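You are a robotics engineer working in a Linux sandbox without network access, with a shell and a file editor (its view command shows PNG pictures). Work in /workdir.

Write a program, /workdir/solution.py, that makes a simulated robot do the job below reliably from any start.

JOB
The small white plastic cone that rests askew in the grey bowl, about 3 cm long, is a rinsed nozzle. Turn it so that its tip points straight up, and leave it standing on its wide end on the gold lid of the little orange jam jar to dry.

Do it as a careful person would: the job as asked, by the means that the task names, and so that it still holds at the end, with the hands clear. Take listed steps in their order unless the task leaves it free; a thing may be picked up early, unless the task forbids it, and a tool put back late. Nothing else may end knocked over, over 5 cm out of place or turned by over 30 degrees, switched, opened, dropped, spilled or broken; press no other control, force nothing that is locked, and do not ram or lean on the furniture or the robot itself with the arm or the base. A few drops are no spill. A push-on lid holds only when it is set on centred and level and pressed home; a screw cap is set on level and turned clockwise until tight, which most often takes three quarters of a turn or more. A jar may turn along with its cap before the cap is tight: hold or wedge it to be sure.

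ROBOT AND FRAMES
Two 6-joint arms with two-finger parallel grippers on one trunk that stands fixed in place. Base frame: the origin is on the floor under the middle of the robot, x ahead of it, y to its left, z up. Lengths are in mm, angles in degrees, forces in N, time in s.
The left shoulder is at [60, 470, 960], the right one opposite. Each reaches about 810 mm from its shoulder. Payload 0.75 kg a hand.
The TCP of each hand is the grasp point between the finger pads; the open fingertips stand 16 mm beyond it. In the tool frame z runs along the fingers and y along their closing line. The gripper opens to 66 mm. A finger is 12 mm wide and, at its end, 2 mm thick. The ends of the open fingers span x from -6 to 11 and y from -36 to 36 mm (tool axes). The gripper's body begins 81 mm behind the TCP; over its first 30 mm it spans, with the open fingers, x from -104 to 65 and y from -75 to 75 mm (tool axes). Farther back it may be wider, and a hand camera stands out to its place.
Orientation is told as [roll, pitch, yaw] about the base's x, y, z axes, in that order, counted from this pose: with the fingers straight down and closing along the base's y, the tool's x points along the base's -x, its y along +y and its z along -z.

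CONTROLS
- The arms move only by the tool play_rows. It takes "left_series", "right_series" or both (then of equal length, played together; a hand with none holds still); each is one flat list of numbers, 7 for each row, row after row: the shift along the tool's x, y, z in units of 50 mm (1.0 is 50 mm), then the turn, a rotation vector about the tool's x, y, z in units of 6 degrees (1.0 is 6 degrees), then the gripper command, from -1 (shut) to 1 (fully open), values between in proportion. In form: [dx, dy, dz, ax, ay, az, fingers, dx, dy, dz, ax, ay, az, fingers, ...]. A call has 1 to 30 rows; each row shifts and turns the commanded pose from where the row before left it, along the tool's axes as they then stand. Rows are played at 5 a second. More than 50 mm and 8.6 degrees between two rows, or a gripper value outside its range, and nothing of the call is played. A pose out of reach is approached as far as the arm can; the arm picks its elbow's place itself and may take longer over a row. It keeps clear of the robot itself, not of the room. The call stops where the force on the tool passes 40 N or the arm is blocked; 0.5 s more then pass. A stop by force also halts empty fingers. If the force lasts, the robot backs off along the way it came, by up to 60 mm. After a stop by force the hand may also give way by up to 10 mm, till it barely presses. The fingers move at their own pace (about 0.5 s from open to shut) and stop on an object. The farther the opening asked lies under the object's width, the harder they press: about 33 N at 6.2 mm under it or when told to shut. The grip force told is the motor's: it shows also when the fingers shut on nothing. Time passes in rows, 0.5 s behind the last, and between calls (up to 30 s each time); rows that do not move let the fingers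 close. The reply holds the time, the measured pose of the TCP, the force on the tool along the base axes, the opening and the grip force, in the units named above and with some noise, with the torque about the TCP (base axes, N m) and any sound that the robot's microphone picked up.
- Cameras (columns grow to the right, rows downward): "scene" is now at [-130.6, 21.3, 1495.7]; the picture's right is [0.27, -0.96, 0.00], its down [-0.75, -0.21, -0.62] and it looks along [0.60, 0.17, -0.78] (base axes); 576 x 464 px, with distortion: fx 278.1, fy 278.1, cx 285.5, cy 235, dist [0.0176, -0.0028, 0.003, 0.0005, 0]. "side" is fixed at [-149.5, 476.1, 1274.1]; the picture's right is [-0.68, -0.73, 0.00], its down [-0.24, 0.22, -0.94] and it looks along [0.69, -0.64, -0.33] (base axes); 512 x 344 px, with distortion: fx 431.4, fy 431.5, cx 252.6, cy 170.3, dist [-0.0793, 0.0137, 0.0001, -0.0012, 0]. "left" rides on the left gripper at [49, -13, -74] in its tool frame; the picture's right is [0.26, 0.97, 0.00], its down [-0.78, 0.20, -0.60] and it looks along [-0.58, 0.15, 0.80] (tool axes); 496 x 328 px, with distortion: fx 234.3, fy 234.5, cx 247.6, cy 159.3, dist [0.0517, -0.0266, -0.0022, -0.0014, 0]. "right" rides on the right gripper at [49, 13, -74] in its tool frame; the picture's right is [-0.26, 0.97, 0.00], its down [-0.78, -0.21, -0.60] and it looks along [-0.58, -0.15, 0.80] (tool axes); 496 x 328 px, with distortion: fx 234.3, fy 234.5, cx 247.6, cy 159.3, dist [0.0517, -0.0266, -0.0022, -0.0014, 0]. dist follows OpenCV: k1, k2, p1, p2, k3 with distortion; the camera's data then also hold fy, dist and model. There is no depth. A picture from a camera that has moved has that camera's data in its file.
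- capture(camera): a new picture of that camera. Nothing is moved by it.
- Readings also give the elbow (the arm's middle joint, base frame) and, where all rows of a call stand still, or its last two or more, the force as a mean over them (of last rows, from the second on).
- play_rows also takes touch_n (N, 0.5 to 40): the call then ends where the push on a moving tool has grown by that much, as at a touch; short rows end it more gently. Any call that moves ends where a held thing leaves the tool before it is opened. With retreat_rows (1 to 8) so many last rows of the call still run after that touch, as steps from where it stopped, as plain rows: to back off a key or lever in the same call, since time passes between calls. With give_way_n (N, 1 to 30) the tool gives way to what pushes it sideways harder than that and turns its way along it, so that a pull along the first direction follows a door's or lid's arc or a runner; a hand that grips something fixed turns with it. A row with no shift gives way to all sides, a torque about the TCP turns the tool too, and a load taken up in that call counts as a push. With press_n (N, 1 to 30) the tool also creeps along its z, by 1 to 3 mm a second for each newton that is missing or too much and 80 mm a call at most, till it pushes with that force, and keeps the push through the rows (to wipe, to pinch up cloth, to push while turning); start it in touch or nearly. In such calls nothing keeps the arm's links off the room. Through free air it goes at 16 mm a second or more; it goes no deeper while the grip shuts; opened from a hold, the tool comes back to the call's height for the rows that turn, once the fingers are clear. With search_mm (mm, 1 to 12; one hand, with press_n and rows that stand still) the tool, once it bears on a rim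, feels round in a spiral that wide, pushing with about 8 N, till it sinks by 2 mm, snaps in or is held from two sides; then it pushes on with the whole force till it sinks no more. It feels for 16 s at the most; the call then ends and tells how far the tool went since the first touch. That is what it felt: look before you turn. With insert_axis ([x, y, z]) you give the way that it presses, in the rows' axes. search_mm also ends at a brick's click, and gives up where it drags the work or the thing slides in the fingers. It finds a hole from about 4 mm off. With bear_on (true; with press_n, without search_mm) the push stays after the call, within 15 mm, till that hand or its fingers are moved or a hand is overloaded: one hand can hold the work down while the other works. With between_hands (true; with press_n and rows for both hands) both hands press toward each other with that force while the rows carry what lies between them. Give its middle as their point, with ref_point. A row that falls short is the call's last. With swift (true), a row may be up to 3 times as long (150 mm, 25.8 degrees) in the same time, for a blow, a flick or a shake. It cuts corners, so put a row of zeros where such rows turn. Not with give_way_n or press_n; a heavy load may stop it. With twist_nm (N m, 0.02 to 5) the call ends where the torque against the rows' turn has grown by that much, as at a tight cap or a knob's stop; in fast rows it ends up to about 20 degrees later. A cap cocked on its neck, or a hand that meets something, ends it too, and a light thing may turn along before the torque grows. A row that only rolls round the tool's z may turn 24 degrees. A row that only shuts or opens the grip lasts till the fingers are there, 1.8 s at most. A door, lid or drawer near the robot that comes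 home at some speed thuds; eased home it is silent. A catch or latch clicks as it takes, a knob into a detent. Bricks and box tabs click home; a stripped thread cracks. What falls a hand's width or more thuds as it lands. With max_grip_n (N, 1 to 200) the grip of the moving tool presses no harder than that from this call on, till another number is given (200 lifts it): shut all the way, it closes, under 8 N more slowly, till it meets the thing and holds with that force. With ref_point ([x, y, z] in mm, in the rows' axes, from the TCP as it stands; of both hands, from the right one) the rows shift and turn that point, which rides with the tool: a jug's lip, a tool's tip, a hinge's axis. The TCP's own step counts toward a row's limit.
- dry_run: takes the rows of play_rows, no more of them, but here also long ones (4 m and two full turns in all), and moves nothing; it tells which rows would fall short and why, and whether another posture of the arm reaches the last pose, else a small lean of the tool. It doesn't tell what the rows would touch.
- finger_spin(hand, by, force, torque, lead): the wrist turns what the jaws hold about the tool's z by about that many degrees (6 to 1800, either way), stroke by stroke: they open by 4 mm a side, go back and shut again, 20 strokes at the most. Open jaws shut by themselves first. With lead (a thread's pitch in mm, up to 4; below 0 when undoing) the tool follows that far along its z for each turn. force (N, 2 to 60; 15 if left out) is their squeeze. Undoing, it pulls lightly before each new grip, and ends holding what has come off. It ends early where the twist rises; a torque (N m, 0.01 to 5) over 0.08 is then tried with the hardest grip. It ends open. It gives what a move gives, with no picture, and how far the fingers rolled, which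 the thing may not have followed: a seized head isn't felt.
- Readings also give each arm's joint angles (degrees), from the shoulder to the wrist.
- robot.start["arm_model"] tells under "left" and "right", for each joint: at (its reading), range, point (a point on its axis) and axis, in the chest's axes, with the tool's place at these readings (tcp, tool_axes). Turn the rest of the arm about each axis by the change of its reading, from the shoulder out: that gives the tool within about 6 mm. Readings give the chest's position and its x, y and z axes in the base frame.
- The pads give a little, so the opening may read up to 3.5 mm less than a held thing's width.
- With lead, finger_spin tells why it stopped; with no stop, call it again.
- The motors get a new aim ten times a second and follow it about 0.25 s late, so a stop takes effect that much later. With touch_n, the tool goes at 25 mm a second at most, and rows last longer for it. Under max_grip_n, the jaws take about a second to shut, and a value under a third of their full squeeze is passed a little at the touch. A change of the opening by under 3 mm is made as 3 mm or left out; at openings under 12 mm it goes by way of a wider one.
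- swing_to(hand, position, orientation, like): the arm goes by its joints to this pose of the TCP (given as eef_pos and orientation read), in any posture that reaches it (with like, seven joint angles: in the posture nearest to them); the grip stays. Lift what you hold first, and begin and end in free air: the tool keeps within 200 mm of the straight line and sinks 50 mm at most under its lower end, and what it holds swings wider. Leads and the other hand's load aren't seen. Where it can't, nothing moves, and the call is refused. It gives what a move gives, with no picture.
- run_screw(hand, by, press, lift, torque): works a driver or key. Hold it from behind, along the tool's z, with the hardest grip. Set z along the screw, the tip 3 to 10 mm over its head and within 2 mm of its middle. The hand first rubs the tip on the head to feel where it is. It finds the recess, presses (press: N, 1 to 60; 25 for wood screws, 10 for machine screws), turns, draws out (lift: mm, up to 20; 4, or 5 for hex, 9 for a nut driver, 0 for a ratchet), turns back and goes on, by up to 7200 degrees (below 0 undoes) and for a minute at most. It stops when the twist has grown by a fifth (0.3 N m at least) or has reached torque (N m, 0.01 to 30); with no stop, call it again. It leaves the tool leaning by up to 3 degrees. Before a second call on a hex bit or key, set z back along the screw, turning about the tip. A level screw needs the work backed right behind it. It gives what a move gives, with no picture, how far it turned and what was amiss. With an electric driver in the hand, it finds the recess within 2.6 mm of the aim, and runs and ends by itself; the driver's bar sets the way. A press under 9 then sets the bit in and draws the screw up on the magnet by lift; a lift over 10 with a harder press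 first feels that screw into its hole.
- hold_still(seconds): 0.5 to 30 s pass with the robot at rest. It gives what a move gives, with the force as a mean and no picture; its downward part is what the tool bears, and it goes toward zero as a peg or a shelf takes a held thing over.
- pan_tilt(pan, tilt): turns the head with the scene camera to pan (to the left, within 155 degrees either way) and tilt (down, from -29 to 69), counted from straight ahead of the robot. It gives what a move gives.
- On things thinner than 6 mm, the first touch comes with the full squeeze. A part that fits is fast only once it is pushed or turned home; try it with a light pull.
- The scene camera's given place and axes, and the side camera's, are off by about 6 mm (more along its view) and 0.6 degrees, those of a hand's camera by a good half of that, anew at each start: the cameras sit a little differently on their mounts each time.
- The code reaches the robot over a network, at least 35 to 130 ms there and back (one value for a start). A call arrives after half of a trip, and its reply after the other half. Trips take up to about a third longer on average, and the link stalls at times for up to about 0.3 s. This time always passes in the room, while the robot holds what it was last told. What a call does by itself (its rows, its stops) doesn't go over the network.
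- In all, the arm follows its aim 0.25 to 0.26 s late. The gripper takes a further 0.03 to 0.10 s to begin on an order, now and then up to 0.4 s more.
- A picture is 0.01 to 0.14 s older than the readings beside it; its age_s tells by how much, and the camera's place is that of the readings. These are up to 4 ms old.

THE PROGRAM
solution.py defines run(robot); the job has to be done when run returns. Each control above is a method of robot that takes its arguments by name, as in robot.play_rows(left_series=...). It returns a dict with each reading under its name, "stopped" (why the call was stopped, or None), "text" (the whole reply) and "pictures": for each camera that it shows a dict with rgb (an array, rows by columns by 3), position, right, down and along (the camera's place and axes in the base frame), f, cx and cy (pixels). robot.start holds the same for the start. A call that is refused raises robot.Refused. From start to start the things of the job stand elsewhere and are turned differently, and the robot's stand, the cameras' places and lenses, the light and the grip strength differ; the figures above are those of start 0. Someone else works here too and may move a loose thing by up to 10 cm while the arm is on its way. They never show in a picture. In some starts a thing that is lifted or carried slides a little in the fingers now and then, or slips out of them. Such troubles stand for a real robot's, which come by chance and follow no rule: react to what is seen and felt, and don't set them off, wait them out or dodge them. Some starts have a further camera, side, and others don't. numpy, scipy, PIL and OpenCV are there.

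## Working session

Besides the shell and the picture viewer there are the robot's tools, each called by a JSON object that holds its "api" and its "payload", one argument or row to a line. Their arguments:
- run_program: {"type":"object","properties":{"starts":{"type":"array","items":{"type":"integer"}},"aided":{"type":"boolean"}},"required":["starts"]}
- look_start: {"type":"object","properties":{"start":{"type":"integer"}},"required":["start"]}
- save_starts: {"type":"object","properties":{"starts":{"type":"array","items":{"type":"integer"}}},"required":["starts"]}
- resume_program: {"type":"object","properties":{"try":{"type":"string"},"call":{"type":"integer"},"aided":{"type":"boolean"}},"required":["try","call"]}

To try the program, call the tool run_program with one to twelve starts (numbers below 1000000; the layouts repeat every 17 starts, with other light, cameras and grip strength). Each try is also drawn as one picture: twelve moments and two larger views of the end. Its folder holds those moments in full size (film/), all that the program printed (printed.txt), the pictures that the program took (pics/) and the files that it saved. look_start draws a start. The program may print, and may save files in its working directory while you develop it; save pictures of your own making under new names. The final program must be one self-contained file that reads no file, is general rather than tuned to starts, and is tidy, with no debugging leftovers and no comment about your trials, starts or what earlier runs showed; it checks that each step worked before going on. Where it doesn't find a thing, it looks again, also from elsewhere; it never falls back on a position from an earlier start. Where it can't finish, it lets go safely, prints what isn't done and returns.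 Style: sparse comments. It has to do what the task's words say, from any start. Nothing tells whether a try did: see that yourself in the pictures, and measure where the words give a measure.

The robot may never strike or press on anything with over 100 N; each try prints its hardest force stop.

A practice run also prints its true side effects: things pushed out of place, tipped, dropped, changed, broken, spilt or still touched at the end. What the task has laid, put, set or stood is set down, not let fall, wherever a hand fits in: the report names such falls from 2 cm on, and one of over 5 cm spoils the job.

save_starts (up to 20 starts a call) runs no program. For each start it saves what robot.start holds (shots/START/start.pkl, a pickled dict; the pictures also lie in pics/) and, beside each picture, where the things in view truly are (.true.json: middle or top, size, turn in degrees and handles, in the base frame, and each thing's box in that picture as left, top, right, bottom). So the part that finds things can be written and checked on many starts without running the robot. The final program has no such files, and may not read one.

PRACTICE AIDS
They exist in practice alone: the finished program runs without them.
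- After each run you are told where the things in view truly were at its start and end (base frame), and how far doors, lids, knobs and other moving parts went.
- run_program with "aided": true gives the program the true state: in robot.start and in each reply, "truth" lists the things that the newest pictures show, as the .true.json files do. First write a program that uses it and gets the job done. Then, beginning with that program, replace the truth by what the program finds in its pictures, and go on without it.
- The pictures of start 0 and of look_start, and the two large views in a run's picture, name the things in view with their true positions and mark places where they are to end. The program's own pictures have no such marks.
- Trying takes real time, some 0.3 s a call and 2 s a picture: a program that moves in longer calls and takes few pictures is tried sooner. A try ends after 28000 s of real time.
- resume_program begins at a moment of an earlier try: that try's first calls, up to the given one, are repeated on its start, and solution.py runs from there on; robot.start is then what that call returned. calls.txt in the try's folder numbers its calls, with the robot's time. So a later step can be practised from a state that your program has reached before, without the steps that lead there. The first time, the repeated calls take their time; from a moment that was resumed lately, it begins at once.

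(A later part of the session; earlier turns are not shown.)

View /workdir/pics/noz.png

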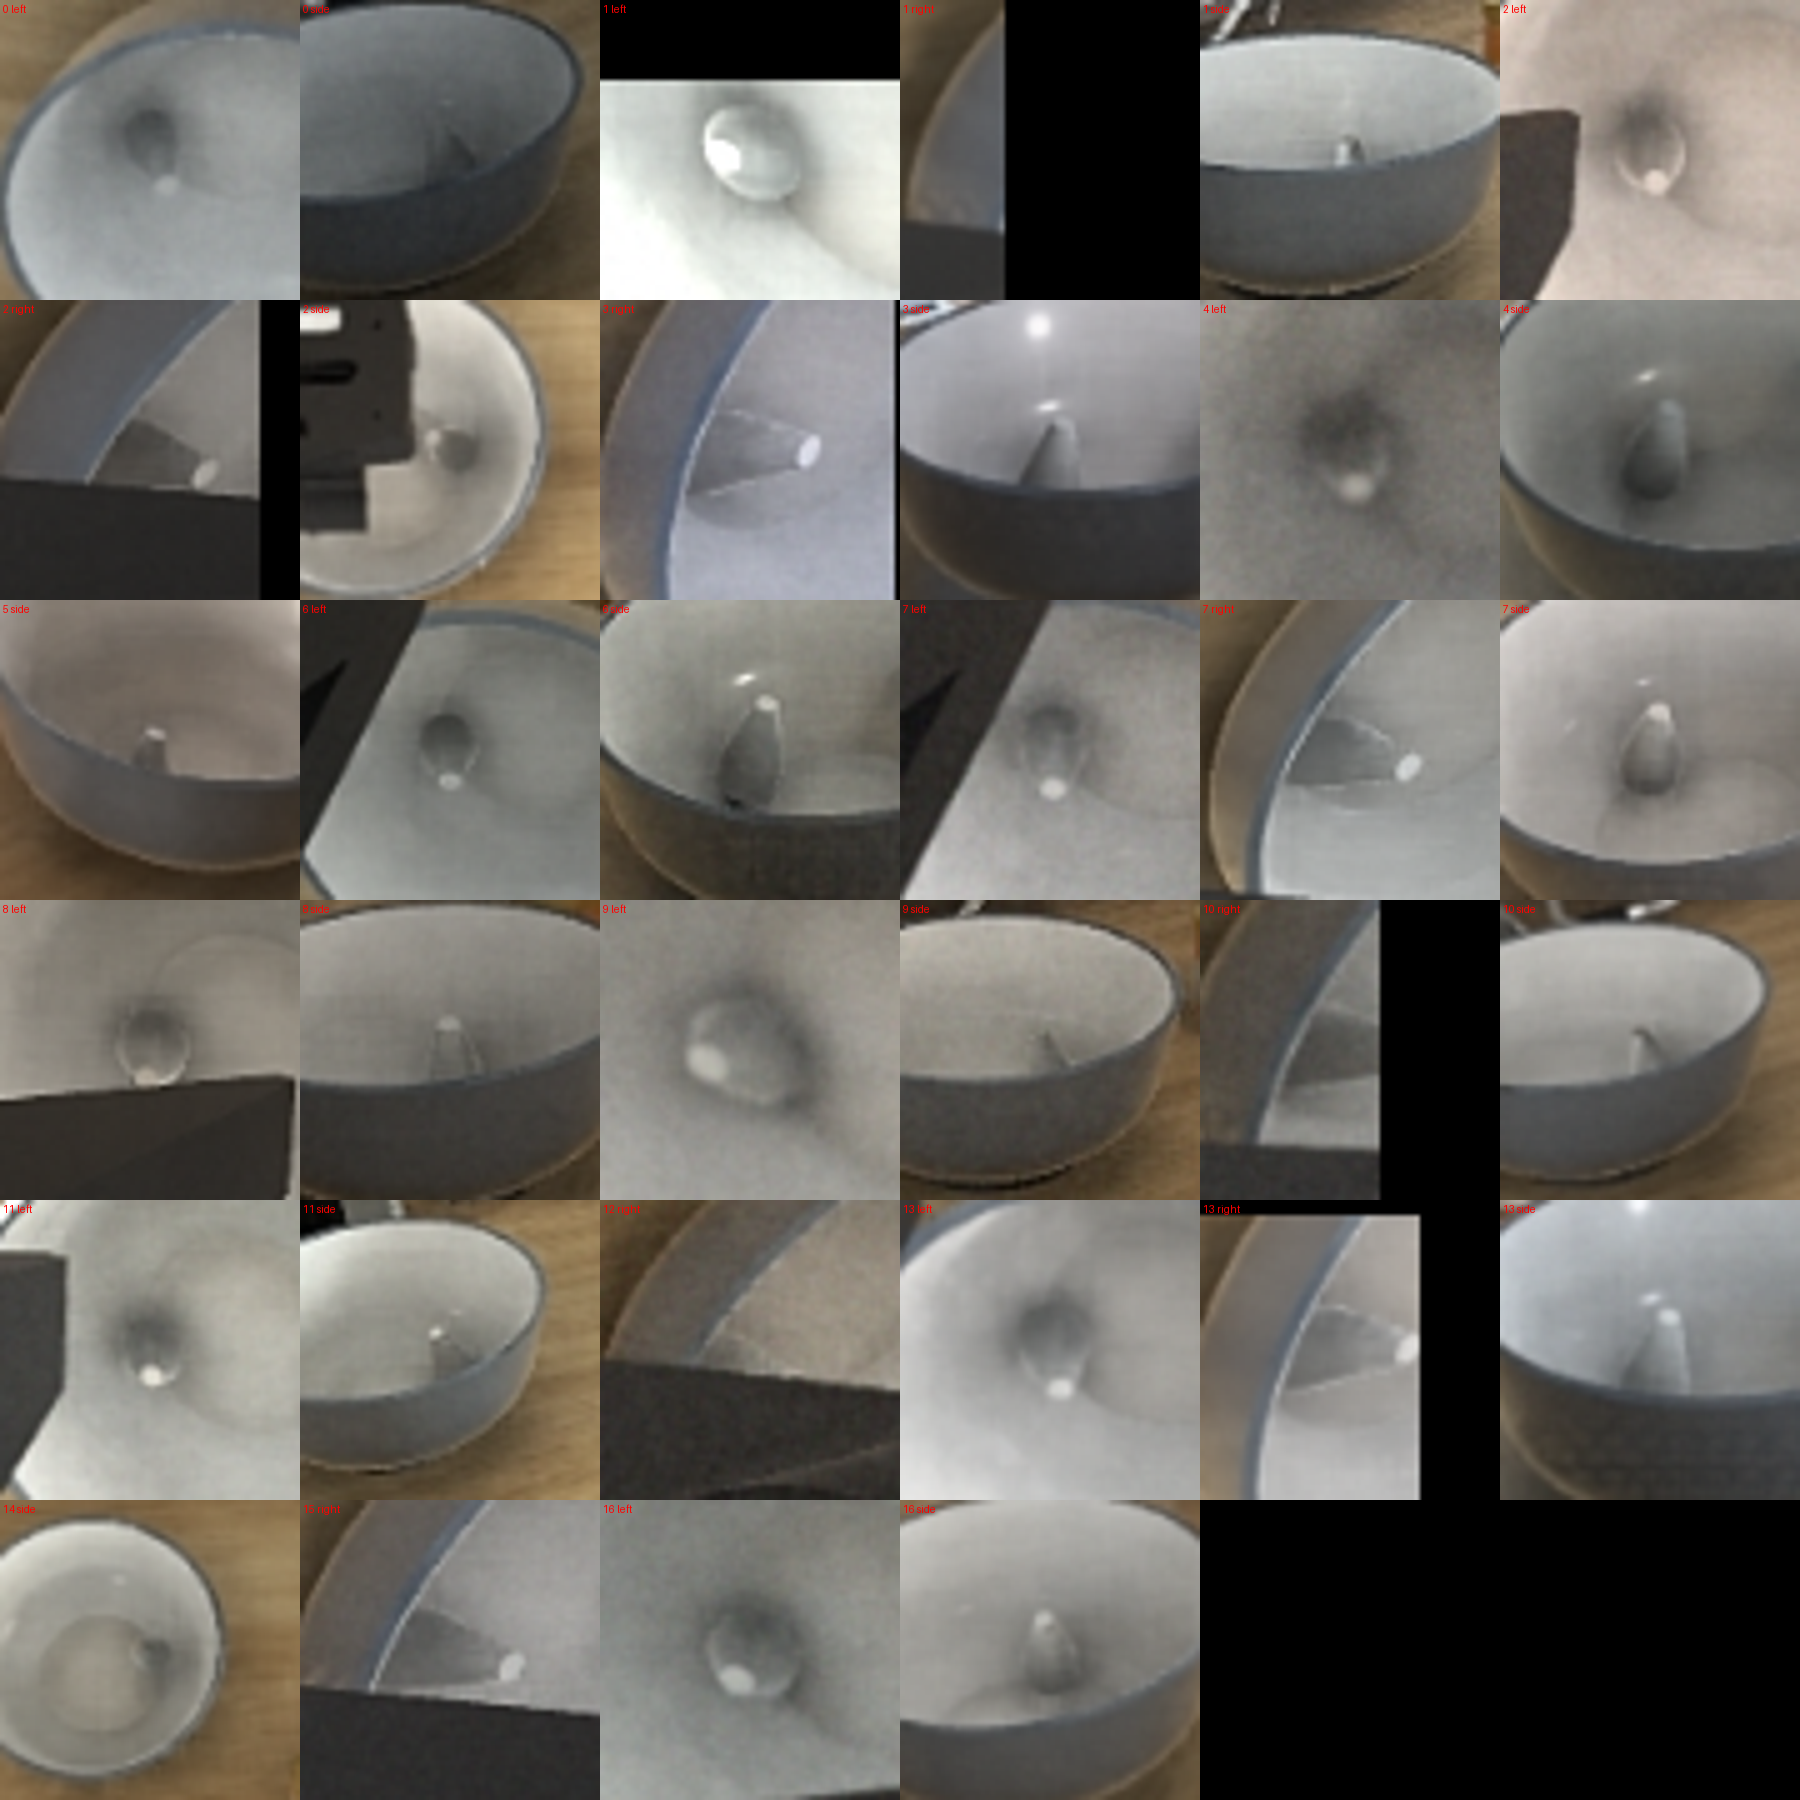

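```bash
cd /workdir; cat > solution.py <<'EOF'
import numpy as np, pickle
from scipy.spatial.transform import Rotation as Rot
R0=np.diag([-1.,1,-1])
def pose(r,h):
    return np.array(r[h+'_eef_pos'],float), Rot.from_euler('xyz',r[h+'_orientation'],degrees=True).as_matrix()@R0
def rows(p0,Ra,p1,Rb,g,step=30,astep=7):
    rv=Rot.from_matrix(Ra.T@Rb).as_rotvec()
    n=int(max(1,np.ceil(np.linalg.norm(p1-p0)/step),np.ceil(np.degrees(np.linalg.norm(rv))/astep)))
    out=[];R=Ra
    for i in range(n):
        out+=list(R.T@(p1-p0)/n/50)+list(np.degrees(rv)/n/6)+[g]
        R=R@Rot.from_rotvec(rv/n).as_matrix()
    return [float(x) for x in out]
def run(robot):
    s=robot.start
    T={t['name']:t for t in s['truth']} if isinstance(s['truth'],list) else s['truth']
    print(type(s['truth']), s['truth'])
    n=np.array(T['sealant nozzle']['centre'])
    h='left' if n[1]>0 else 'right'
    p,R=pose(s,h)
    log=[]
    def go(p1,R1,g=1,**kw):
        nonlocal p,R
        r=robot.play_rows(**{h+'_series':rows(p,R,p1,R1,g)+[0,0,0,0,0,0,g]*2},**kw)
        p,R=p1,R1
        pm,Rm=pose(r,h)
        print('err',(pm-p).round(1),np.degrees(Rot.from_matrix(Rm@R.T).as_rotvec()).round(1),r['stopped'],list(r['pictures']),r['time_s'],r[h+'_contact_force'])
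        c=robot.capture(camera=h)
        log.append((r,c))
        return r
    yaw=-35 if h=='left' else 35
    Ry=Rot.from_euler('z',yaw,degrees=True).as_matrix()@R0
    r=go(n+[0,0,130]-Ry[:,0]*-70,Ry)
    print(r['text']); print(log[-1][1]['text']); print(r.keys())
    go(n+[0,0,90]-Ry[:,0]*-40,Ry)
    go(n+[0,0,60]-Ry[:,0]*-20,Ry)
    go(n+[0,0,40],Ry,0.2)
    go(n+[0,0,42],Ry,0.2)
    go(n+[0,0,44],Ry,0.2)
    go(n+[2,0,44],Ry,0.2)
    go(n+[4,0,44],Ry,0.2)
    go(n+[4,2,44],Ry,0.2)
    go(n+[4,4,44],Ry,0.2)
    go(n+[0,0,60],Ry,-1)
    print(robot.dry_run(**{h+'_series':[0,0,-10,0,0,0,1]})['text'])
    pickle.dump(log,open('log.pkl','wb'))
EOF
```

```text
(no output)
```

{"api": "run_program", "payload": {
  "starts": [0],
  "aided": true
}}

```text
start 0: the program ran to its end; ended at 16 s after 23 calls; force stops 0; side effects: none; picture: runs/002_start0/film.png
truly, at the start (base frame, mm): sealant nozzle middle [466.0, 174.0, 873.0], turned 179.0 degrees; apricot jam jar middle [447.0, -78.0, 872.0], turned -70.0 degrees; bowl middle [460.0, 199.0, 880.0], turned -180.0 degrees; hob power key middle [466.0, -358.0, 856.0], slid to -0.0 (shut 0.0, open 2.0); back ring key middle [466.0, -413.0, 856.0], slid to -0.0 (shut 0.0, open 2.0)
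truly, at the end (base frame, mm): sealant nozzle middle [466.0, 174.0, 873.0], turned 179.0 degrees; apricot jam jar middle [447.0, -78.0, 872.0], turned -70.0 degrees; bowl middle [460.0, 199.0, 880.0], turned -180.0 degrees; hob power key middle [466.0, -358.0, 856.0], slid to -0.0 (shut 0.0, open 2.0); dish rack middle [803.0, -62.0, 988.0], turned -90.0 degrees; drip tray middle [803.0, -62.0, 869.0], turned -90.0 degrees; back ring key middle [466.0, -413.0, 856.0], slid to -0.0 (shut 0.0, open 2.0); tap spout middle [814.0, 423.0, 902.0], turned to 0.0 degrees (shut -28.0, open 28.0); cutlery cup middle [888.0, 50.0, 948.0], turned -90.0 degrees
truly, parts that move: hob power key slides from 0 (shut) to 2 (open) mm: -0 at the start, -0 to -0 on the way, -0 at the end; back ring key slides from 0 (shut) to 2 (open) mm: -0 at the start, -0 to -0 on the way, -0 at the end; tap spout turns from -28 (shut) to 28 (open) degrees: 0 at the start, 0 to 0 on the way, 0 at the end
back ring key', 'centre': [466.0, -413.0, 856.0], 'handles': [[466.0, -413.0, 857.0]], 'moves': 'slides', 'axis': [0.0, 0.0, -1.0], 'now': -0.0, 'shut_open': [0.0, 2.0]}]
err [-1.5  0.   1. ] [ 0.   0.2 -0.1] None [] 2.2 [-15.1, 10.2, -6.8]
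time_s: 2.2
left_eef_pos: [407.2, 214.2, 1004.0]
left_orientation: [-0.1, 0.2, -35.1]
left_contact_force: [-15.1, 10.2, -6.8]
left_mean force: [-14.5, 10.29, -5.72]
left_ft_torque: [0.04, -0.15, 0.03]
left_gripper_width: 66.0
left_finger_force: 0.0
left_joint angles: [36.3, 14.7, 0.0, 81.3, 0.1, 84.3, 1.1]
left_elbow: [167.8, 391.1, 1235.1]
right_eef_pos: [267.7, -112.0, 1088.1]
right_orientation: [-0.5, 0.1, 0.1]
right_contact_force: [4.7, 9.5, 7.7]
right_mean force: [5.46, 9.54, 8.27]
right_ft_torque: [-0.4, 0.25, -0.01]
right_gripper_width: 66.0
right_finger_force: 0.1
right_joint angles: [59.9, 11.7, 0.0, 69.4, -0.1, 99.4, 59.8]
right_elbow: [120.0, -367.0, 1241.9]
left joints allow a turn about the tool's z of: [170.0, -170.0]
chest position: [0.0, 0.0, 960.0]
chest axes: [[1.0, 0.0, 0.0], [0.0, 1.0, 0.0], [0.0, 0.0, 1.0]]
head pan, tilt: [15.6, 51.4]
taken
dict_keys(['stopped', 'text', 'time_s', 'left_eef_pos', 'left_orientation', 'left_contact_force', 'left_mean force', 'left_ft_torque', 'left_gripper_width', 'left_finger_force', 'left_joint angles', 'left_elbow', 'right_eef_pos', 'right_orientation', 'right_contact_force', 'right_mean force', 'right_ft_torque', 'right_gripper_width', 'right_finger_force', 'right_joint angles', 'right_elbow', "left joints allow a turn about the tool's z of", 'chest position', 'chest axes', 'head pan, tilt', 'truth', 'pictures'])
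err [-2.3  1.2  2.1] [ 0.1  0.4 -0.1] None [] 3.6 [-13.5, 9.7, -3.6]
err [-3.4  0.9  1.9] [ 0.2  0.5 -0.2] None [] 5.1 [-16.1, 11.3, -3.0]
err [-3.9  0.8  2.4] [ 0.1  0.4 -0.2] None [] 6.4 [-17.8, 12.2, -2.3]
err [-3.4  0.5  0.9] [ 0.1  0.3 -0.2] None [] 7.7 [-17.4, 12.3, -3.9]
err [-2.2 -0.4  1.7] [-0.   0.1 -0.2] None [] 8.9 [-17.2, 12.0, -3.1]
err [-2.6 -1.3  2.7] [-0.1  0.1 -0.2] None [] 10.2 [-19.0, 13.7, -3.5]
err [-2.1 -0.5  2.6] [-0.1  0.1 -0.2] None [] 11.5 [-19.3, 13.4, -3.2]
err [-1.1 -1.2  2.5] [-0.1  0.1 -0.1] None [] 12.8 [-6.8, 3.2, 0.6]
err [-0.6 -2.5  2.5] [-0.1  0.1 -0.1] None [] 14.0 [-0.2, -1.1, 2.0]
err [-0.2  2.1 -8.8] [ 0.5  1.1 -0.1] None [] 15.3 [-9.9, 7.5, -6.5]
left hand would fall short: row 1 (row 1: joint 5 at its end (1 is at the shoulder); short by 334.0 mm and 0.0 degrees; no clear posture reaches the last pose from here)
```

```bash
cd /workdir; ls runs/002_start0 runs/002_start0/pics; cat runs/002_start0/calls.txt | cut -c1-200 | head -30; cat > mont.py <<'EOF'
import sys
from PIL import Image, ImageDraw
def mont(files,out,cols=3,scale=1.0):
    ims=[Image.open(f).convert('RGB') for f in files]
    w=int(max(i.size[0] for i in ims)*scale);h=int(max(i.size[1] for i in ims)*scale)
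    W=Image.new('RGB',(cols*w,h*((len(ims)+cols-1)//cols)))
    for j,(im,f) in enumerate(zip(ims,files)):
        im=im.resize((int(im.size[0]*scale),int(im.size[1]*scale)),Image.BICUBIC)
        ImageDraw.Draw(im).text((3,3),f.replace('runs/','').replace('pics/',''),fill='red')
        W.paste(im,((j%cols)*w,(j//cols)*h))
    W.save(out)
if __name__=='__main__':
    mont(sys.argv[4:],sys.argv[1],int(sys.argv[2]),float(sys.argv[3]))
EOF
python3 mont.py pics/m.png 2 1.7 $(ls runs/002_start0/pics/*left.png | sed -n '2p;3p;4p;5p;11p;12p')
```

```text
runs/002_start0:
calls.txt
film
film.png
log.pkl
pics
printed.txt
solution.py

runs/002_start0/pics:
000_left.json
000_left.png
000_right.json
000_right.png
000_scene.json
000_scene.png
000_side.json
000_side.png
002_left.json
002_left.png
004_left.json
004_left.png
007_left.json
007_left.png
009_left.json
009_left.png
011_left.json
011_left.png
013_left.json
013_left.png
016_left.json
016_left.png
018_left.json
018_left.png
020_left.json
020_left.png
022_left.json
022_left.png
025_left.json
025_left.png
1 2.2 s play_rows
2 2.2 s capture
3 3.6 s play_rows
4 3.7 s capture
5 5.1 s play_rows
6 5.2 s capture
7 6.4 s play_rows
8 6.5 s capture
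9 7.7 s play_rows
10 7.8 s capture
11 8.9 s play_rows
12 9.0 s capture
13 10.2 s play_rows
14 10.3 s capture
15 11.5 s play_rows
16 11.6 s capture
17 12.8 s play_rows
18 12.8 s capture
19 14.0 s play_rows
20 14.1 s capture
21 15.3 s play_rows
22 15.4 s capture
23 15.5 s dry_run
```

View /workdir/pics/m.png

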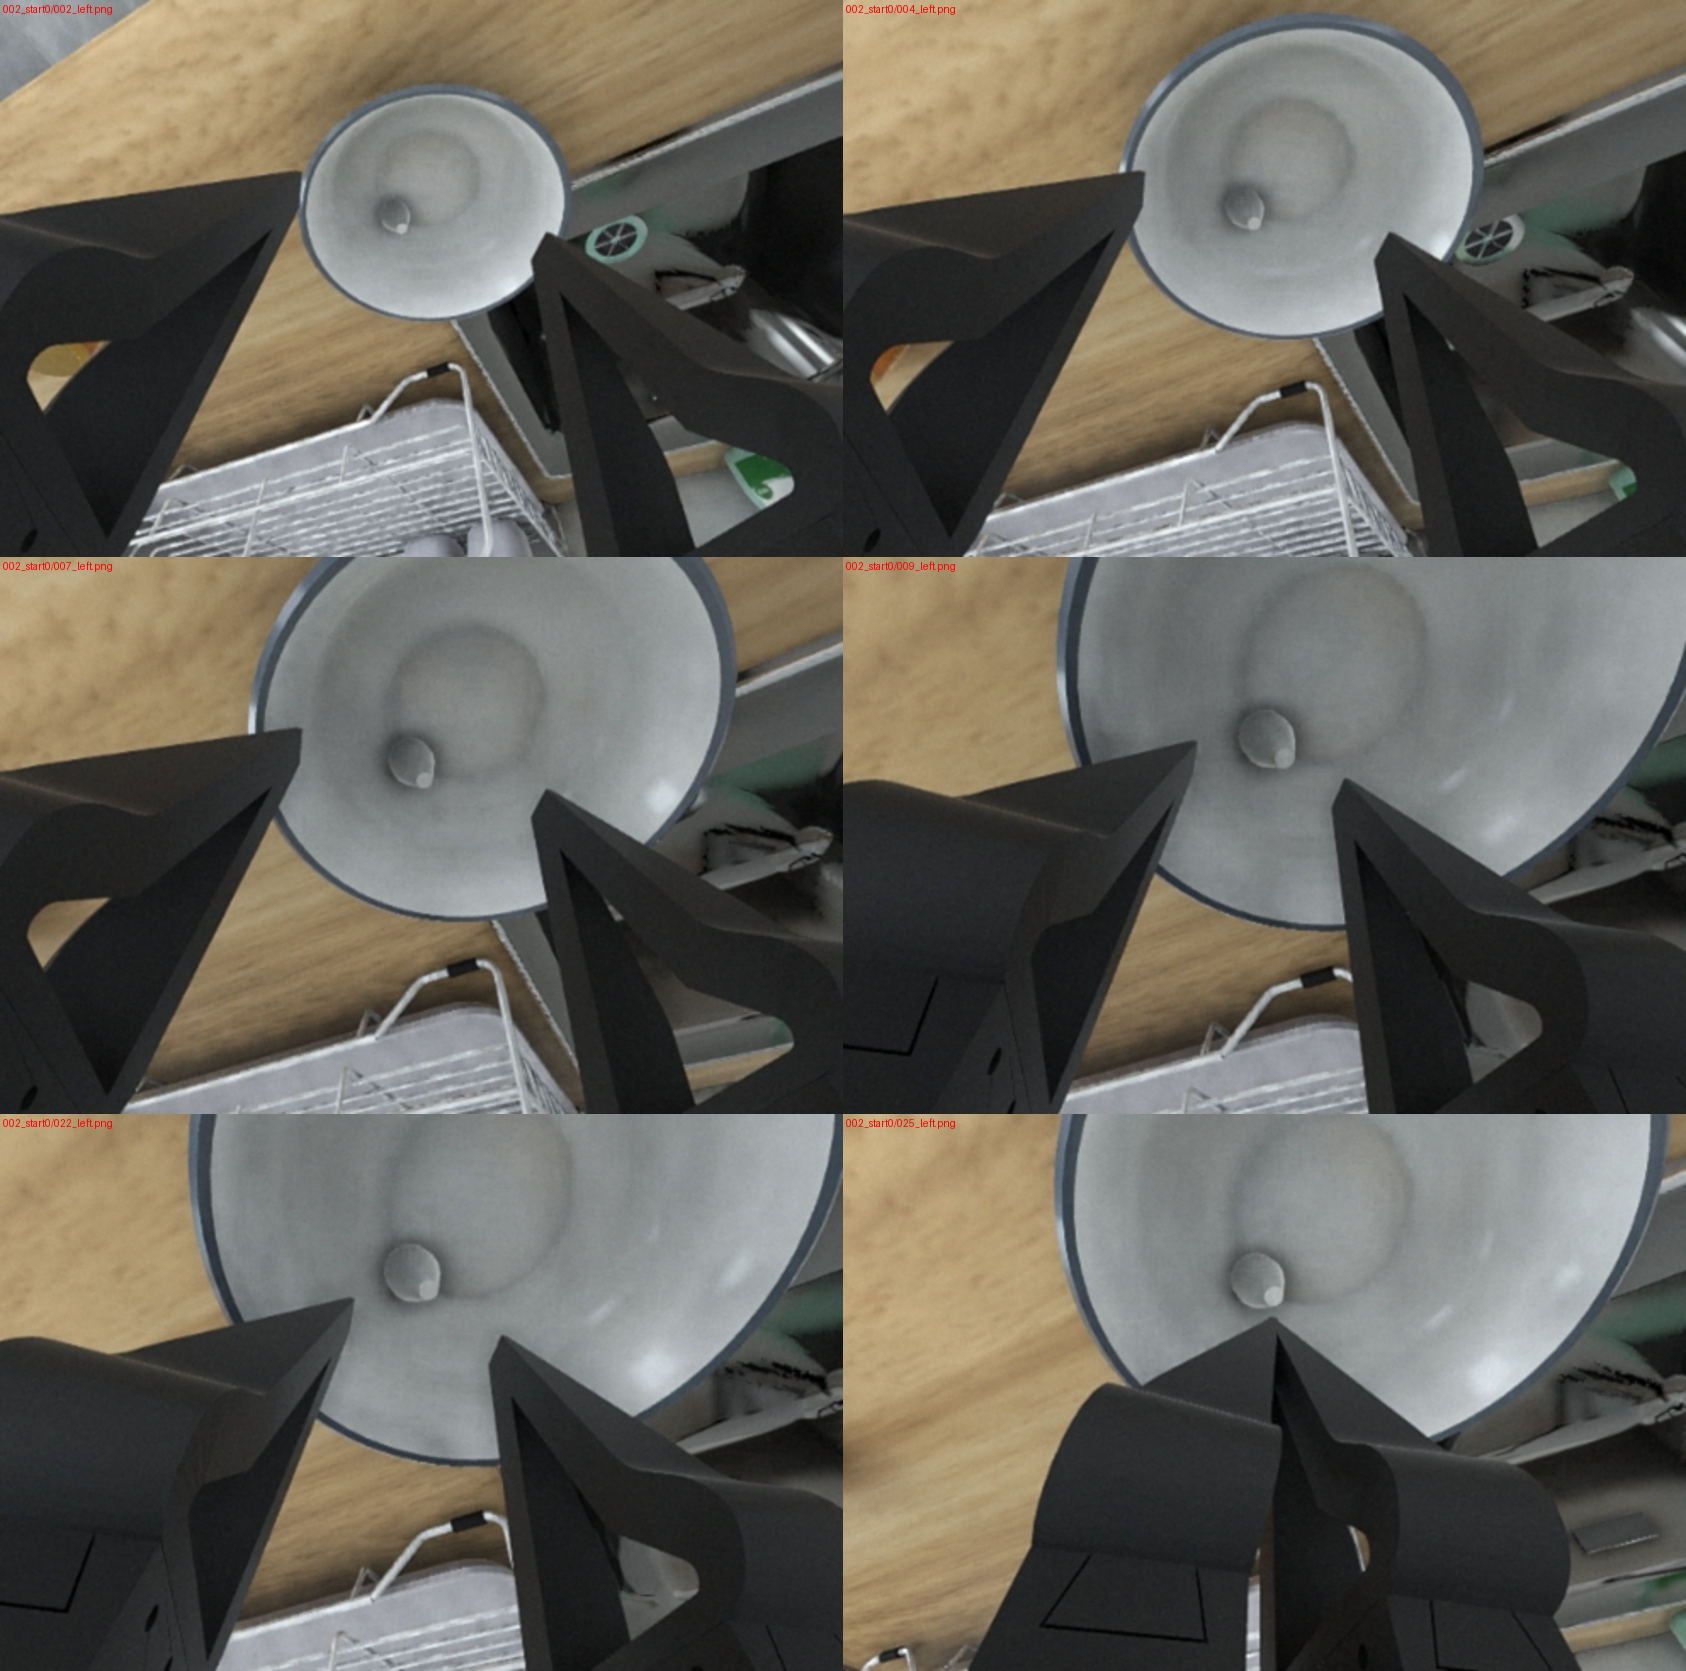

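View /workdir/runs/002_start0/film.png

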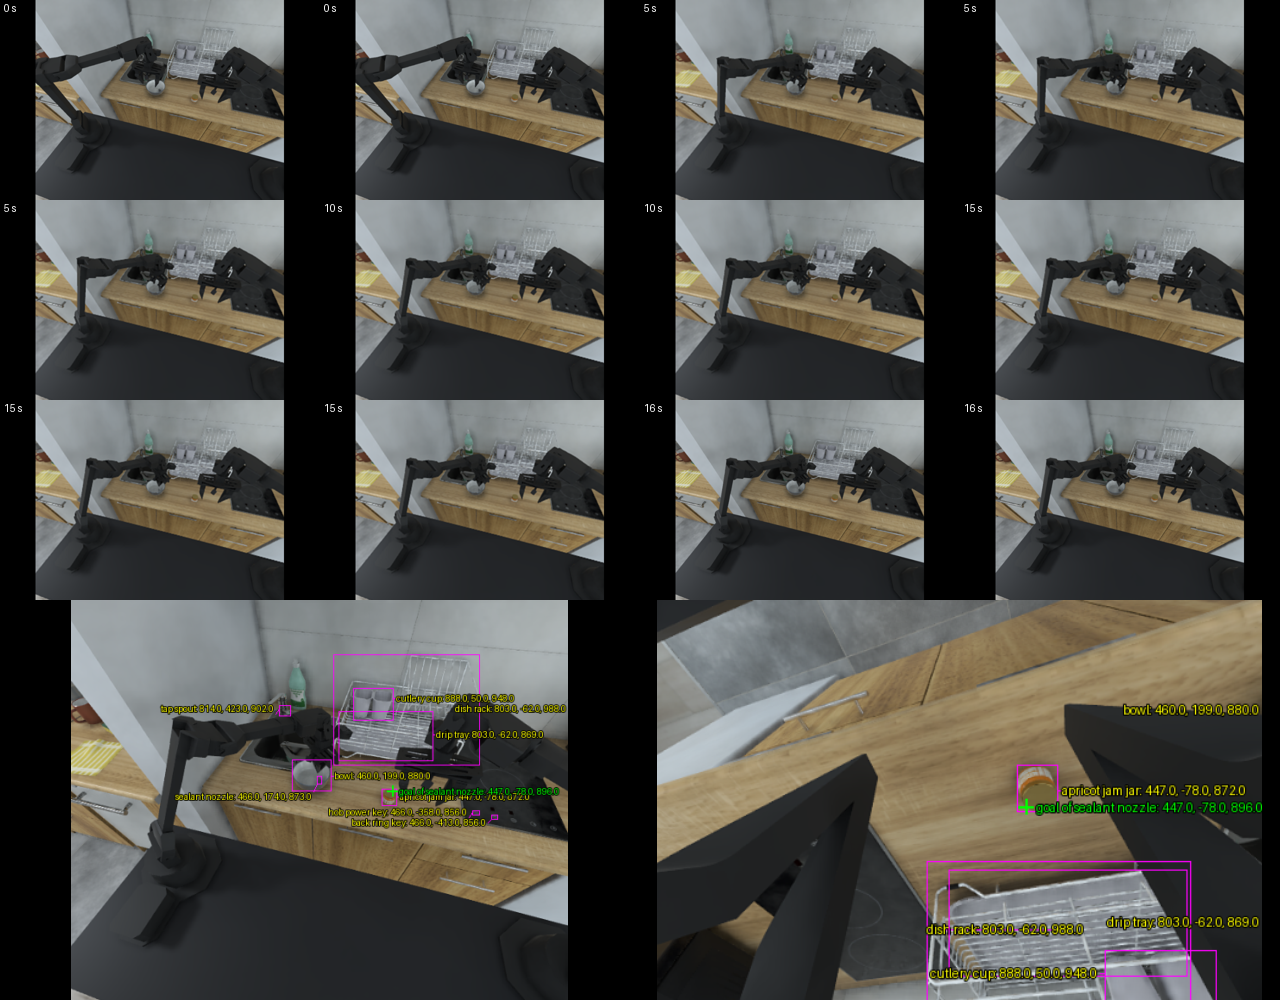

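```bash
cd /workdir; cat > geo.py <<'EOF'
import numpy as np, cv2
from scipy.spatial.transform import Rotation as Rot
R0=np.diag([-1.,1,-1])
def pose(r,h):
    return np.array(r[h+'_eef_pos'],float), Rot.from_euler('xyz',r[h+'_orientation'],degrees=True).as_matrix()@R0
def rv(v): return Rot.from_rotvec(v).as_matrix()
def unit(v): return np.asarray(v,float)/np.linalg.norm(v)
class Kin:
    def __init__(s,start,h):
        m=start['arm_model'][h]; k=[0,1,3,4,5,6]
        s.at=np.radians(m['at'])[k]; s.rng=np.radians(m['range'])[k]
        s.pt=np.array(m['point'])[k]+start['chest position']; s.ax=np.array(m['axis'])[k]
        s.ax/=np.linalg.norm(s.ax,axis=1)[:,None]
        s.tcp=np.array(m['tcp'])+start['chest position']; s.R=Rot.from_matrix(np.array(m['tool_axes']).T).as_matrix()
    def fk(s,q):
        R=np.eye(3);t=np.zeros(3);P=[];A=[]
        for j in range(6):
            P.append(R@s.pt[j]+t);A.append(R@s.ax[j])
            Q=cv2.Rodrigues(s.ax[j]*(q[j]-s.at[j]))[0]
            t=t+R@(s.pt[j]-Q@s.pt[j]);R=R@Q
        p=R@s.tcp+t;P=np.array(P);A=np.array(A)
        return p,R@s.R,np.vstack([np.cross(A,p-P).T,A.T]),P
    def ik(s,p,R,q):
        q=np.array(q,float)
        for i in range(60):
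            pp,RR,J,_=s.fk(q)
            e=np.r_[p-pp,200*cv2.Rodrigues(R@RR.T)[0].ravel()];J[3:]*=200
            if np.linalg.norm(e)<.02:break
            d=np.linalg.solve(J.T@J+25*np.eye(6),J.T@e)
            q=np.clip(q+d*min(1,.3/np.abs(d).max()),s.rng[:,0],s.rng[:,1])
        return q,np.linalg.norm(e)
def joints(r,h): return np.radians(r[h+'_joint angles'])[[0,1,3,4,5,6]]
def rows(p0,Ra,p1,Rb,g,step=30,astep=7):
    v=Rot.from_matrix(Ra.T@Rb).as_rotvec()
    n=int(max(1,np.ceil(np.linalg.norm(p1-p0)/step),np.ceil(np.degrees(np.linalg.norm(v))/astep)))
    out=[];R=Ra
    for i in range(n):
        out+=list(R.T@(p1-p0)/n/50)+list(np.degrees(v)/n/6)+[g]
        R=R@rv(v/n)
    return [float(x) for x in out]
EOF
(cat geo.py; cat <<'EOF'
import pickle
def run(robot):
    s=robot.start
    T={t['name']:t for t in s['truth']}
    n=np.array(T['sealant nozzle']['centre']); jar=np.array(T['apricot jam jar']['centre']); bowl=np.array(T['bowl']['centre'])
    h='left' if n[1]>100 else 'right'; o='right' if h=='left' else 'left'
    sg=1 if h=='left' else -1
    p,R=pose(s,o)
    robot.play_rows(**{o+'_series':rows(p,R,np.array([330,-sg*450,1120.]),R,1)})
    p,R=pose(s,h)
    log=[]
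    def go(p1,R1,g=1,cap=True,**kw):
        nonlocal p,R
        r=robot.play_rows(**{h+'_series':rows(p,R,p1,R1,g)+[0,0,0,0,0,0,g]},**kw)
        p,R=p1,R1
        c=robot.capture(camera=h) if cap else None
        log.append((p,R,r,c))
        return r
    sh=np.array([60,sg*470,960.])
    def ori(at,dyaw,lean):
        d=at-sh; yaw=np.degrees(np.arctan2(d[1],d[0]))
        return rv(np.radians([0,0,yaw]))@rv(np.radians([0,-lean,0]))@rv(np.radians([0,0,dyaw]))@R0
    def view(at,dyaw,lean,dist,g=1):
        Rr=ori(at,dyaw,lean); al=np.array([-.58,.15*sg,.8]); al=unit(al+[.15,0,.1])
        cam=at-Rr@al*dist
        go(cam-Rr@[49,-13*sg,-74],Rr,g)
    b=bowl+[0,0,10]
    view(b,0,0,230); view(b,0,0,190); view(b,40,0,190); view(b,-40,0,190); view(b,0,20,200); view(b,30,20,200);view(b,0,-15,190)
    Rr=ori(n,0,10)
    go(n+[0,0,70],Rr,.2); go(n+[0,0,50],Rr,.2); go(n+[0,0,38],Rr,.2)
    rng=np.random.default_rng(1)
    for i in range(14): go(n+[0,0,55]+rng.uniform(-10,10,3),Rr,.2,cap=False)
    go(n+[0,0,120],Rr,1,cap=False)
    j=jar+[0,0,21]
    view(j,0,25,220); view(j,0,25,170,-.5); view(j,30,25,140,-.5)
    pickle.dump((s,h,log),open('log.pkl','wb'))
EOF
) > solution.py
```

```text
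(no output)
```

{"api": "run_program", "payload": {
  "starts": [1,3,4,9,12,15],
  "aided": true
}}

```text
start 1: the program ran to its end; ended at 45 s after 42 calls; force stops 0; side effects: none; picture: runs/003_start1/film.png
truly, at the start (base frame, mm): sealant nozzle middle [416.0, 219.0, 873.0], turned 179.0 degrees; apricot jam jar middle [462.0, 74.0, 872.0], turned 49.0 degrees; bowl middle [410.0, 244.0, 880.0], turned 180.0 degrees; hob power key middle [416.0, -308.0, 856.0], slid to -0.0 (shut 0.0, open 2.0); back ring key middle [416.0, -363.0, 856.0], slid to -0.0 (shut 0.0, open 2.0); tap spout middle [765.0, 473.0, 902.0], turned to 0.0 degrees (shut -28.0, open 28.0); front ring key middle [416.0, -418.0, 856.0], slid to -0.0 (shut 0.0, open 2.0); kitchen tap middle [806.0, 513.0, 943.0], turned to -0.0 degrees (shut 0.0, open 28.0)
truly, at the end (base frame, mm): sealant nozzle middle [416.0, 219.0, 873.0], turned 179.0 degrees; apricot jam jar middle [404.0, 27.0, 872.0], turned 54.0 degrees; bowl middle [410.0, 244.0, 880.0], turned 180.0 degrees; hob minus key middle [416.0, -473.0, 856.0], slid to -0.0 (shut 0.0, open 2.0); front ring key middle [416.0, -418.0, 856.0], slid to -0.0 (shut 0.0, open 2.0); hob plus key middle [416.0, -528.0, 856.0], slid to -0.0 (shut 0.0, open 2.0); back ring key middle [416.0, -363.0, 856.0], slid to -0.0 (shut 0.0, open 2.0); hob power key middle [416.0, -308.0, 856.0], slid to -0.0 (shut 0.0, open 2.0); dish rack middle [753.0, -12.0, 988.0], turned -90.0 degrees; drip tray middle [753.0, -12.0, 869.0], turned -90.0 degrees; cutlery cup middle [838.0, 100.0, 948.0], turned -90.0 degrees; cutlery drawer middle [488.0, -377.0, 712.0], slid to 0.0 (shut 0.0, open 350.0)
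truly, parts that move: hob power key slides from 0 (shut) to 2 (open) mm: -0 at the start, -0 to -0 on the way, -0 at the end; back ring key slides from 0 (shut) to 2 (open) mm: -0 at the start, -0 to -0 on the way, -0 at the end; tap spout turns from -28 (shut) to 28 (open) degrees: 0 at the start, 0 to 0 on the way, 0 at the end; front ring key slides from 0 (shut) to 2 (open) mm: -0 at the start, -0 to -0 on the way, -0 at the end; kitchen tap turns from 0 (shut) to 28 (open) degrees: -0 at the start, -0 to -0 on the way, -0 at the end; hob minus key slides from 0 (shut) to 2 (open) mm: -0 at the start, -0 to -0 on the way, -0 at the end; hob plus key slides from 0 (shut) to 2 (open) mm: -0 at the start, -0 to -0 on the way, -0 at the end; cutlery drawer slides from 0 (shut) to 350 (open) mm: 0 at the start, 0 to 0 on the way, 0 at the end

start 3: the program ran to its end; ended at 46 s after 42 calls; force stops 0; side effects: none; picture: runs/003_start3/film.png
truly, at the start (base frame, mm): sealant nozzle middle [466.0, -114.0, 873.0], turned 179.0 degrees; apricot jam jar middle [501.0, -196.0, 872.0], turned 157.0 degrees; back ring key middle [466.0, -363.0, 856.0], slid to -0.0 (shut 0.0, open 2.0); front ring key middle [466.0, -418.0, 856.0], slid to -0.0 (shut 0.0, open 2.0); hob power key middle [466.0, -308.0, 856.0], slid to -0.0 (shut 0.0, open 2.0); hob minus key middle [466.0, -473.0, 856.0], slid to -0.0 (shut 0.0, open 2.0); bowl middle [460.0, -89.0, 880.0], turned -180.0 degrees; hob plus key middle [466.0, -528.0, 856.0], slid to -0.0 (shut 0.0, open 2.0); cutlery drawer middle [538.0, -377.0, 712.0], slid to 0.0 (shut 0.0, open 350.0)
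truly, at the end (base frame, mm): sealant nozzle middle [468.0, -118.0, 871.0], turned 180.0 degrees; apricot jam jar middle [501.0, -196.0, 872.0], turned 157.0 degrees; hob power key middle [466.0, -308.0, 856.0], slid to -0.0 (shut 0.0, open 2.0); bowl middle [462.0, -93.0, 880.0], turned -180.0 degrees; back ring key middle [466.0, -363.0, 856.0], slid to -0.0 (shut 0.0, open 2.0); front ring key middle [466.0, -418.0, 856.0], slid to -0.0 (shut 0.0, open 2.0); hob minus key middle [466.0, -473.0, 856.0], slid to -0.0 (shut 0.0, open 2.0); cutlery drawer middle [538.0, -377.0, 712.0], slid to 0.0 (shut 0.0, open 350.0); dish rack middle [803.0, -12.0, 988.0], turned -90.0 degrees; drip tray middle [803.0, -12.0, 869.0], turned -90.0 degrees
truly, parts that move: back ring key slides from 0 (shut) to 2 (open) mm: -0 at the start, -0 to -0 on the way, -0 at the end; front ring key slides from 0 (shut) to 2 (open) mm: -0 at the start, -0 to -0 on the way, -0 at the end; hob power key slides from 0 (shut) to 2 (open) mm: -0 at the start, -0 to -0 on the way, -0 at the end; hob minus key slides from 0 (shut) to 2 (open) mm: -0 at the start, -0 to -0 on the way, -0 at the end; hob plus key slides from 0 (shut) to 2 (open) mm: -0 at the start, -0 to -0 on the way, -0 at the end; cutlery drawer slides from 0 (shut) to 350 (open) mm: 0 at the start, 0 to 0 on the way, 0 at the end

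start 4: the program ran to its end; ended at 43 s after 42 calls; force stops 0; side effects: none; picture: runs/003_start4/film.png
truly, at the start (base frame, mm): sealant nozzle middle [366.0, -12.0, 873.0], turned 179.0 degrees; apricot jam jar middle [261.0, -155.0, 872.0], turned -10.0 degrees; bowl middle [360.0, 13.0, 880.0], turned -180.0 degrees; hob power key middle [366.0, -258.0, 856.0], slid to -0.0 (shut 0.0, open 2.0); back ring key middle [366.0, -313.0, 856.0], slid to -0.0 (shut 0.0, open 2.0); front ring key middle [366.0, -368.0, 856.0], slid to -0.0 (shut 0.0, open 2.0); hob minus key middle [366.0, -423.0, 856.0], slid to -0.0 (shut 0.0, open 2.0); hob plus key middle [366.0, -478.0, 856.0], slid to -0.0 (shut 0.0, open 2.0); cutlery drawer middle [438.0, -327.0, 712.0], slid to 0.0 (shut 0.0, open 350.0); dish rack middle [703.0, 38.0, 988.0], turned -90.0 degrees
truly, at the end (base frame, mm): sealant nozzle middle [357.0, 13.0, 871.0], turned 175.0 degrees; apricot jam jar middle [261.0, -155.0, 872.0], turned -10.0 degrees; hob power key middle [366.0, -258.0, 856.0], slid to -0.0 (shut 0.0, open 2.0); back ring key middle [366.0, -313.0, 856.0], slid to -0.0 (shut 0.0, open 2.0); front ring key middle [366.0, -368.0, 856.0], slid to -0.0 (shut 0.0, open 2.0); bowl middle [361.0, 11.0, 880.0], turned 178.0 degrees; hob minus key middle [366.0, -423.0, 856.0], slid to -0.0 (shut 0.0, open 2.0); cutlery drawer middle [438.0, -327.0, 712.0], slid to 0.0 (shut 0.0, open 350.0); tap spout middle [714.0, 523.0, 902.0], turned to 0.0 degrees (shut -28.0, open 28.0)
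truly, parts that move: hob power key slides from 0 (shut) to 2 (open) mm: -0 at the start, -0 to -0 on the way, -0 at the end; back ring key slides from 0 (shut) to 2 (open) mm: -0 at the start, -0 to -0 on the way, -0 at the end; front ring key slides from 0 (shut) to 2 (open) mm: -0 at the start, -0 to -0 on the way, -0 at the end; hob minus key slides from 0 (shut) to 2 (open) mm: -0 at the start, -0 to -0 on the way, -0 at the end; hob plus key slides from 0 (shut) to 2 (open) mm: -0 at the start, -0 to -0 on the way, -0 at the end; cutlery drawer slides from 0 (shut) to 350 (open) mm: 0 at the start, 0 to 0 on the way, 0 at the end; tap spout turns from -28 (shut) to 28 (open) degrees: 0 at the start, 0 to 0 on the way, 0 at the end

start 9: the program ran to its end; ended at 45 s after 42 calls; force stops 0; side effects: none; picture: runs/003_start9/film.png
truly, at the start (base frame, mm): sealant nozzle middle [416.0, 183.0, 873.0], turned 179.0 degrees; apricot jam jar middle [456.0, 77.0, 872.0], turned 106.0 degrees; bowl middle [410.0, 208.0, 880.0], turned 180.0 degrees; hob power key middle [416.0, -308.0, 856.0], slid to -0.0 (shut 0.0, open 2.0); back ring key middle [416.0, -363.0, 856.0], slid to -0.0 (shut 0.0, open 2.0); tap spout middle [765.0, 473.0, 902.0], turned to 0.0 degrees (shut -28.0, open 28.0)
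truly, at the end (base frame, mm): sealant nozzle middle [416.0, 183.0, 873.0], turned 179.0 degrees; apricot jam jar middle [532.0, 78.0, 872.0], turned 102.0 degrees; bowl middle [410.0, 208.0, 880.0], turned 180.0 degrees; hob minus key middle [416.0, -473.0, 856.0], slid to -0.0 (shut 0.0, open 2.0); front ring key middle [416.0, -418.0, 856.0], slid to -0.0 (shut 0.0, open 2.0); hob plus key middle [416.0, -528.0, 856.0], slid to -0.0 (shut 0.0, open 2.0); back ring key middle [416.0, -363.0, 856.0], slid to -0.0 (shut 0.0, open 2.0); hob power key middle [416.0, -308.0, 856.0], slid to -0.0 (shut 0.0, open 2.0); dish rack middle [753.0, -12.0, 988.0], turned -90.0 degrees; drip tray middle [753.0, -12.0, 869.0], turned -90.0 degrees; cutlery cup middle [838.0, 100.0, 948.0], turned -90.0 degrees; cutlery drawer middle [488.0, -377.0, 712.0], slid to 0.0 (shut 0.0, open 350.0)
truly, parts that move: hob power key slides from 0 (shut) to 2 (open) mm: -0 at the start, -0 to -0 on the way, -0 at the end; back ring key slides from 0 (shut) to 2 (open) mm: -0 at the start, -0 to -0 on the way, -0 at the end; tap spout turns from -28 (shut) to 28 (open) degrees: 0 at the start, 0 to 0 on the way, 0 at the end; front ring key slides from 0 (shut) to 2 (open) mm: -0 at the start, -0 to -0 on the way, -0 at the end; cutlery drawer slides from 0 (shut) to 350 (open) mm: 0 at the start, 0 to 0 on the way, 0 at the end; hob minus key slides from 0 (shut) to 2 (open) mm: -0 at the start, -0 to -0 on the way, -0 at the end; hob plus key slides from 0 (shut) to 2 (open) mm: -0 at the start, -0 to -0 on the way, -0 at the end

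start 12: the program ran to its end; ended at 43 s after 42 calls; force stops 0; side effects: none; picture: runs/003_start12/film.png
truly, at the start (base frame, mm): sealant nozzle middle [466.0, -88.0, 873.0], turned 179.0 degrees; apricot jam jar middle [368.0, -200.0, 872.0], turned 151.0 degrees; hob power key middle [466.0, -308.0, 856.0], slid to -0.0 (shut 0.0, open 2.0); back ring key middle [466.0, -363.0, 856.0], slid to -0.0 (shut 0.0, open 2.0); front ring key middle [466.0, -418.0, 856.0], slid to -0.0 (shut 0.0, open 2.0); hob minus key middle [466.0, -473.0, 856.0], slid to -0.0 (shut 0.0, open 2.0); bowl middle [460.0, -63.0, 880.0], turned 180.0 degrees; cutlery drawer middle [538.0, -377.0, 712.0], slid to 0.0 (shut 0.0, open 350.0)
truly, at the end (base frame, mm): sealant nozzle middle [469.0, -96.0, 871.0], turned 169.0 degrees; apricot jam jar middle [368.0, -200.0, 872.0], turned 151.0 degrees; hob power key middle [466.0, -308.0, 856.0], slid to -0.0 (shut 0.0, open 2.0); bowl middle [465.0, -70.0, 880.0], turned 175.0 degrees; cutlery drawer middle [538.0, -377.0, 712.0], slid to 0.0 (shut 0.0, open 350.0)
truly, parts that move: hob power key slides from 0 (shut) to 2 (open) mm: -0 at the start, -0 to -0 on the way, -0 at the end; back ring key slides from 0 (shut) to 2 (open) mm: -0 at the start, -0 to -0 on the way, -0 at the end; front ring key slides from 0 (shut) to 2 (open) mm: -0 at the start, -0 to -0 on the way, -0 at the end; hob minus key slides from 0 (shut) to 2 (open) mm: -0 at the start, -0 to -0 on the way, -0 at the end; cutlery drawer slides from 0 (shut) to 350 (open) mm: 0 at the start, 0 to 0 on the way, 0 at the end

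start 15: the program ran to its end; ended at 44 s after 42 calls; force stops 0; side effects: none; picture: runs/003_start15/film.png
truly, at the start (base frame, mm): sealant nozzle middle [366.0, 192.0, 873.0], turned 179.0 degrees; apricot jam jar middle [346.0, 56.0, 872.0], turned 144.0 degrees; bowl middle [360.0, 217.0, 880.0], turned 180.0 degrees; tap spout middle [715.0, 473.0, 902.0], turned to 0.0 degrees (shut -28.0, open 28.0); hob power key middle [366.0, -308.0, 856.0], slid to -0.0 (shut 0.0, open 2.0); kitchen tap middle [756.0, 513.0, 943.0], turned to -0.0 degrees (shut 0.0, open 28.0); back ring key middle [366.0, -363.0, 856.0], slid to -0.0 (shut 0.0, open 2.0); dish rack middle [703.0, -12.0, 988.0], turned -90.0 degrees; cutlery cup middle [788.0, 100.0, 948.0], turned -90.0 degrees; washing-up liquid middle [852.0, 458.0, 963.0], turned -90.0 degrees
truly, at the end (base frame, mm): sealant nozzle middle [366.0, 192.0, 873.0], turned 179.0 degrees; apricot jam jar middle [347.0, -2.0, 872.0], turned 146.0 degrees; bowl middle [360.0, 217.0, 880.0], turned 180.0 degrees; hob minus key middle [366.0, -473.0, 856.0], slid to -0.0 (shut 0.0, open 2.0); front ring key middle [366.0, -418.0, 856.0], slid to -0.0 (shut 0.0, open 2.0); hob plus key middle [366.0, -528.0, 856.0], slid to -0.0 (shut 0.0, open 2.0); back ring key middle [366.0, -363.0, 856.0], slid to -0.0 (shut 0.0, open 2.0); hob power key middle [366.0, -308.0, 856.0], slid to -0.0 (shut 0.0, open 2.0); dish rack middle [703.0, -12.0, 988.0], turned -90.0 degrees; drip tray middle [703.0, -12.0, 869.0], turned -90.0 degrees; cutlery drawer middle [438.0, -377.0, 712.0], slid to 0.0 (shut 0.0, open 350.0)
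truly, parts that move: tap spout turns from -28 (shut) to 28 (open) degrees: 0 at the start, 0 to 0 on the way, 0 at the end; hob power key slides from 0 (shut) to 2 (open) mm: -0 at the start, -0 to -0 on the way, -0 at the end; kitchen tap turns from 0 (shut) to 28 (open) degrees: -0 at the start, -0 to -0 on the way, -0 at the end; back ring key slides from 0 (shut) to 2 (open) mm: -0 at the start, -0 to -0 on the way, -0 at the end; front ring key slides from 0 (shut) to 2 (open) mm: -0 at the start, -0 to -0 on the way, -0 at the end; cutlery drawer slides from 0 (shut) to 350 (open) mm: 0 at the start, 0 to 0 on the way, 0 at the end; hob minus key slides from 0 (shut) to 2 (open) mm: -0 at the start, -0 to -0 on the way, -0 at the end; hob plus key slides from 0 (shut) to 2 (open) mm: -0 at the start, -0 to -0 on the way, -0 at the end
```

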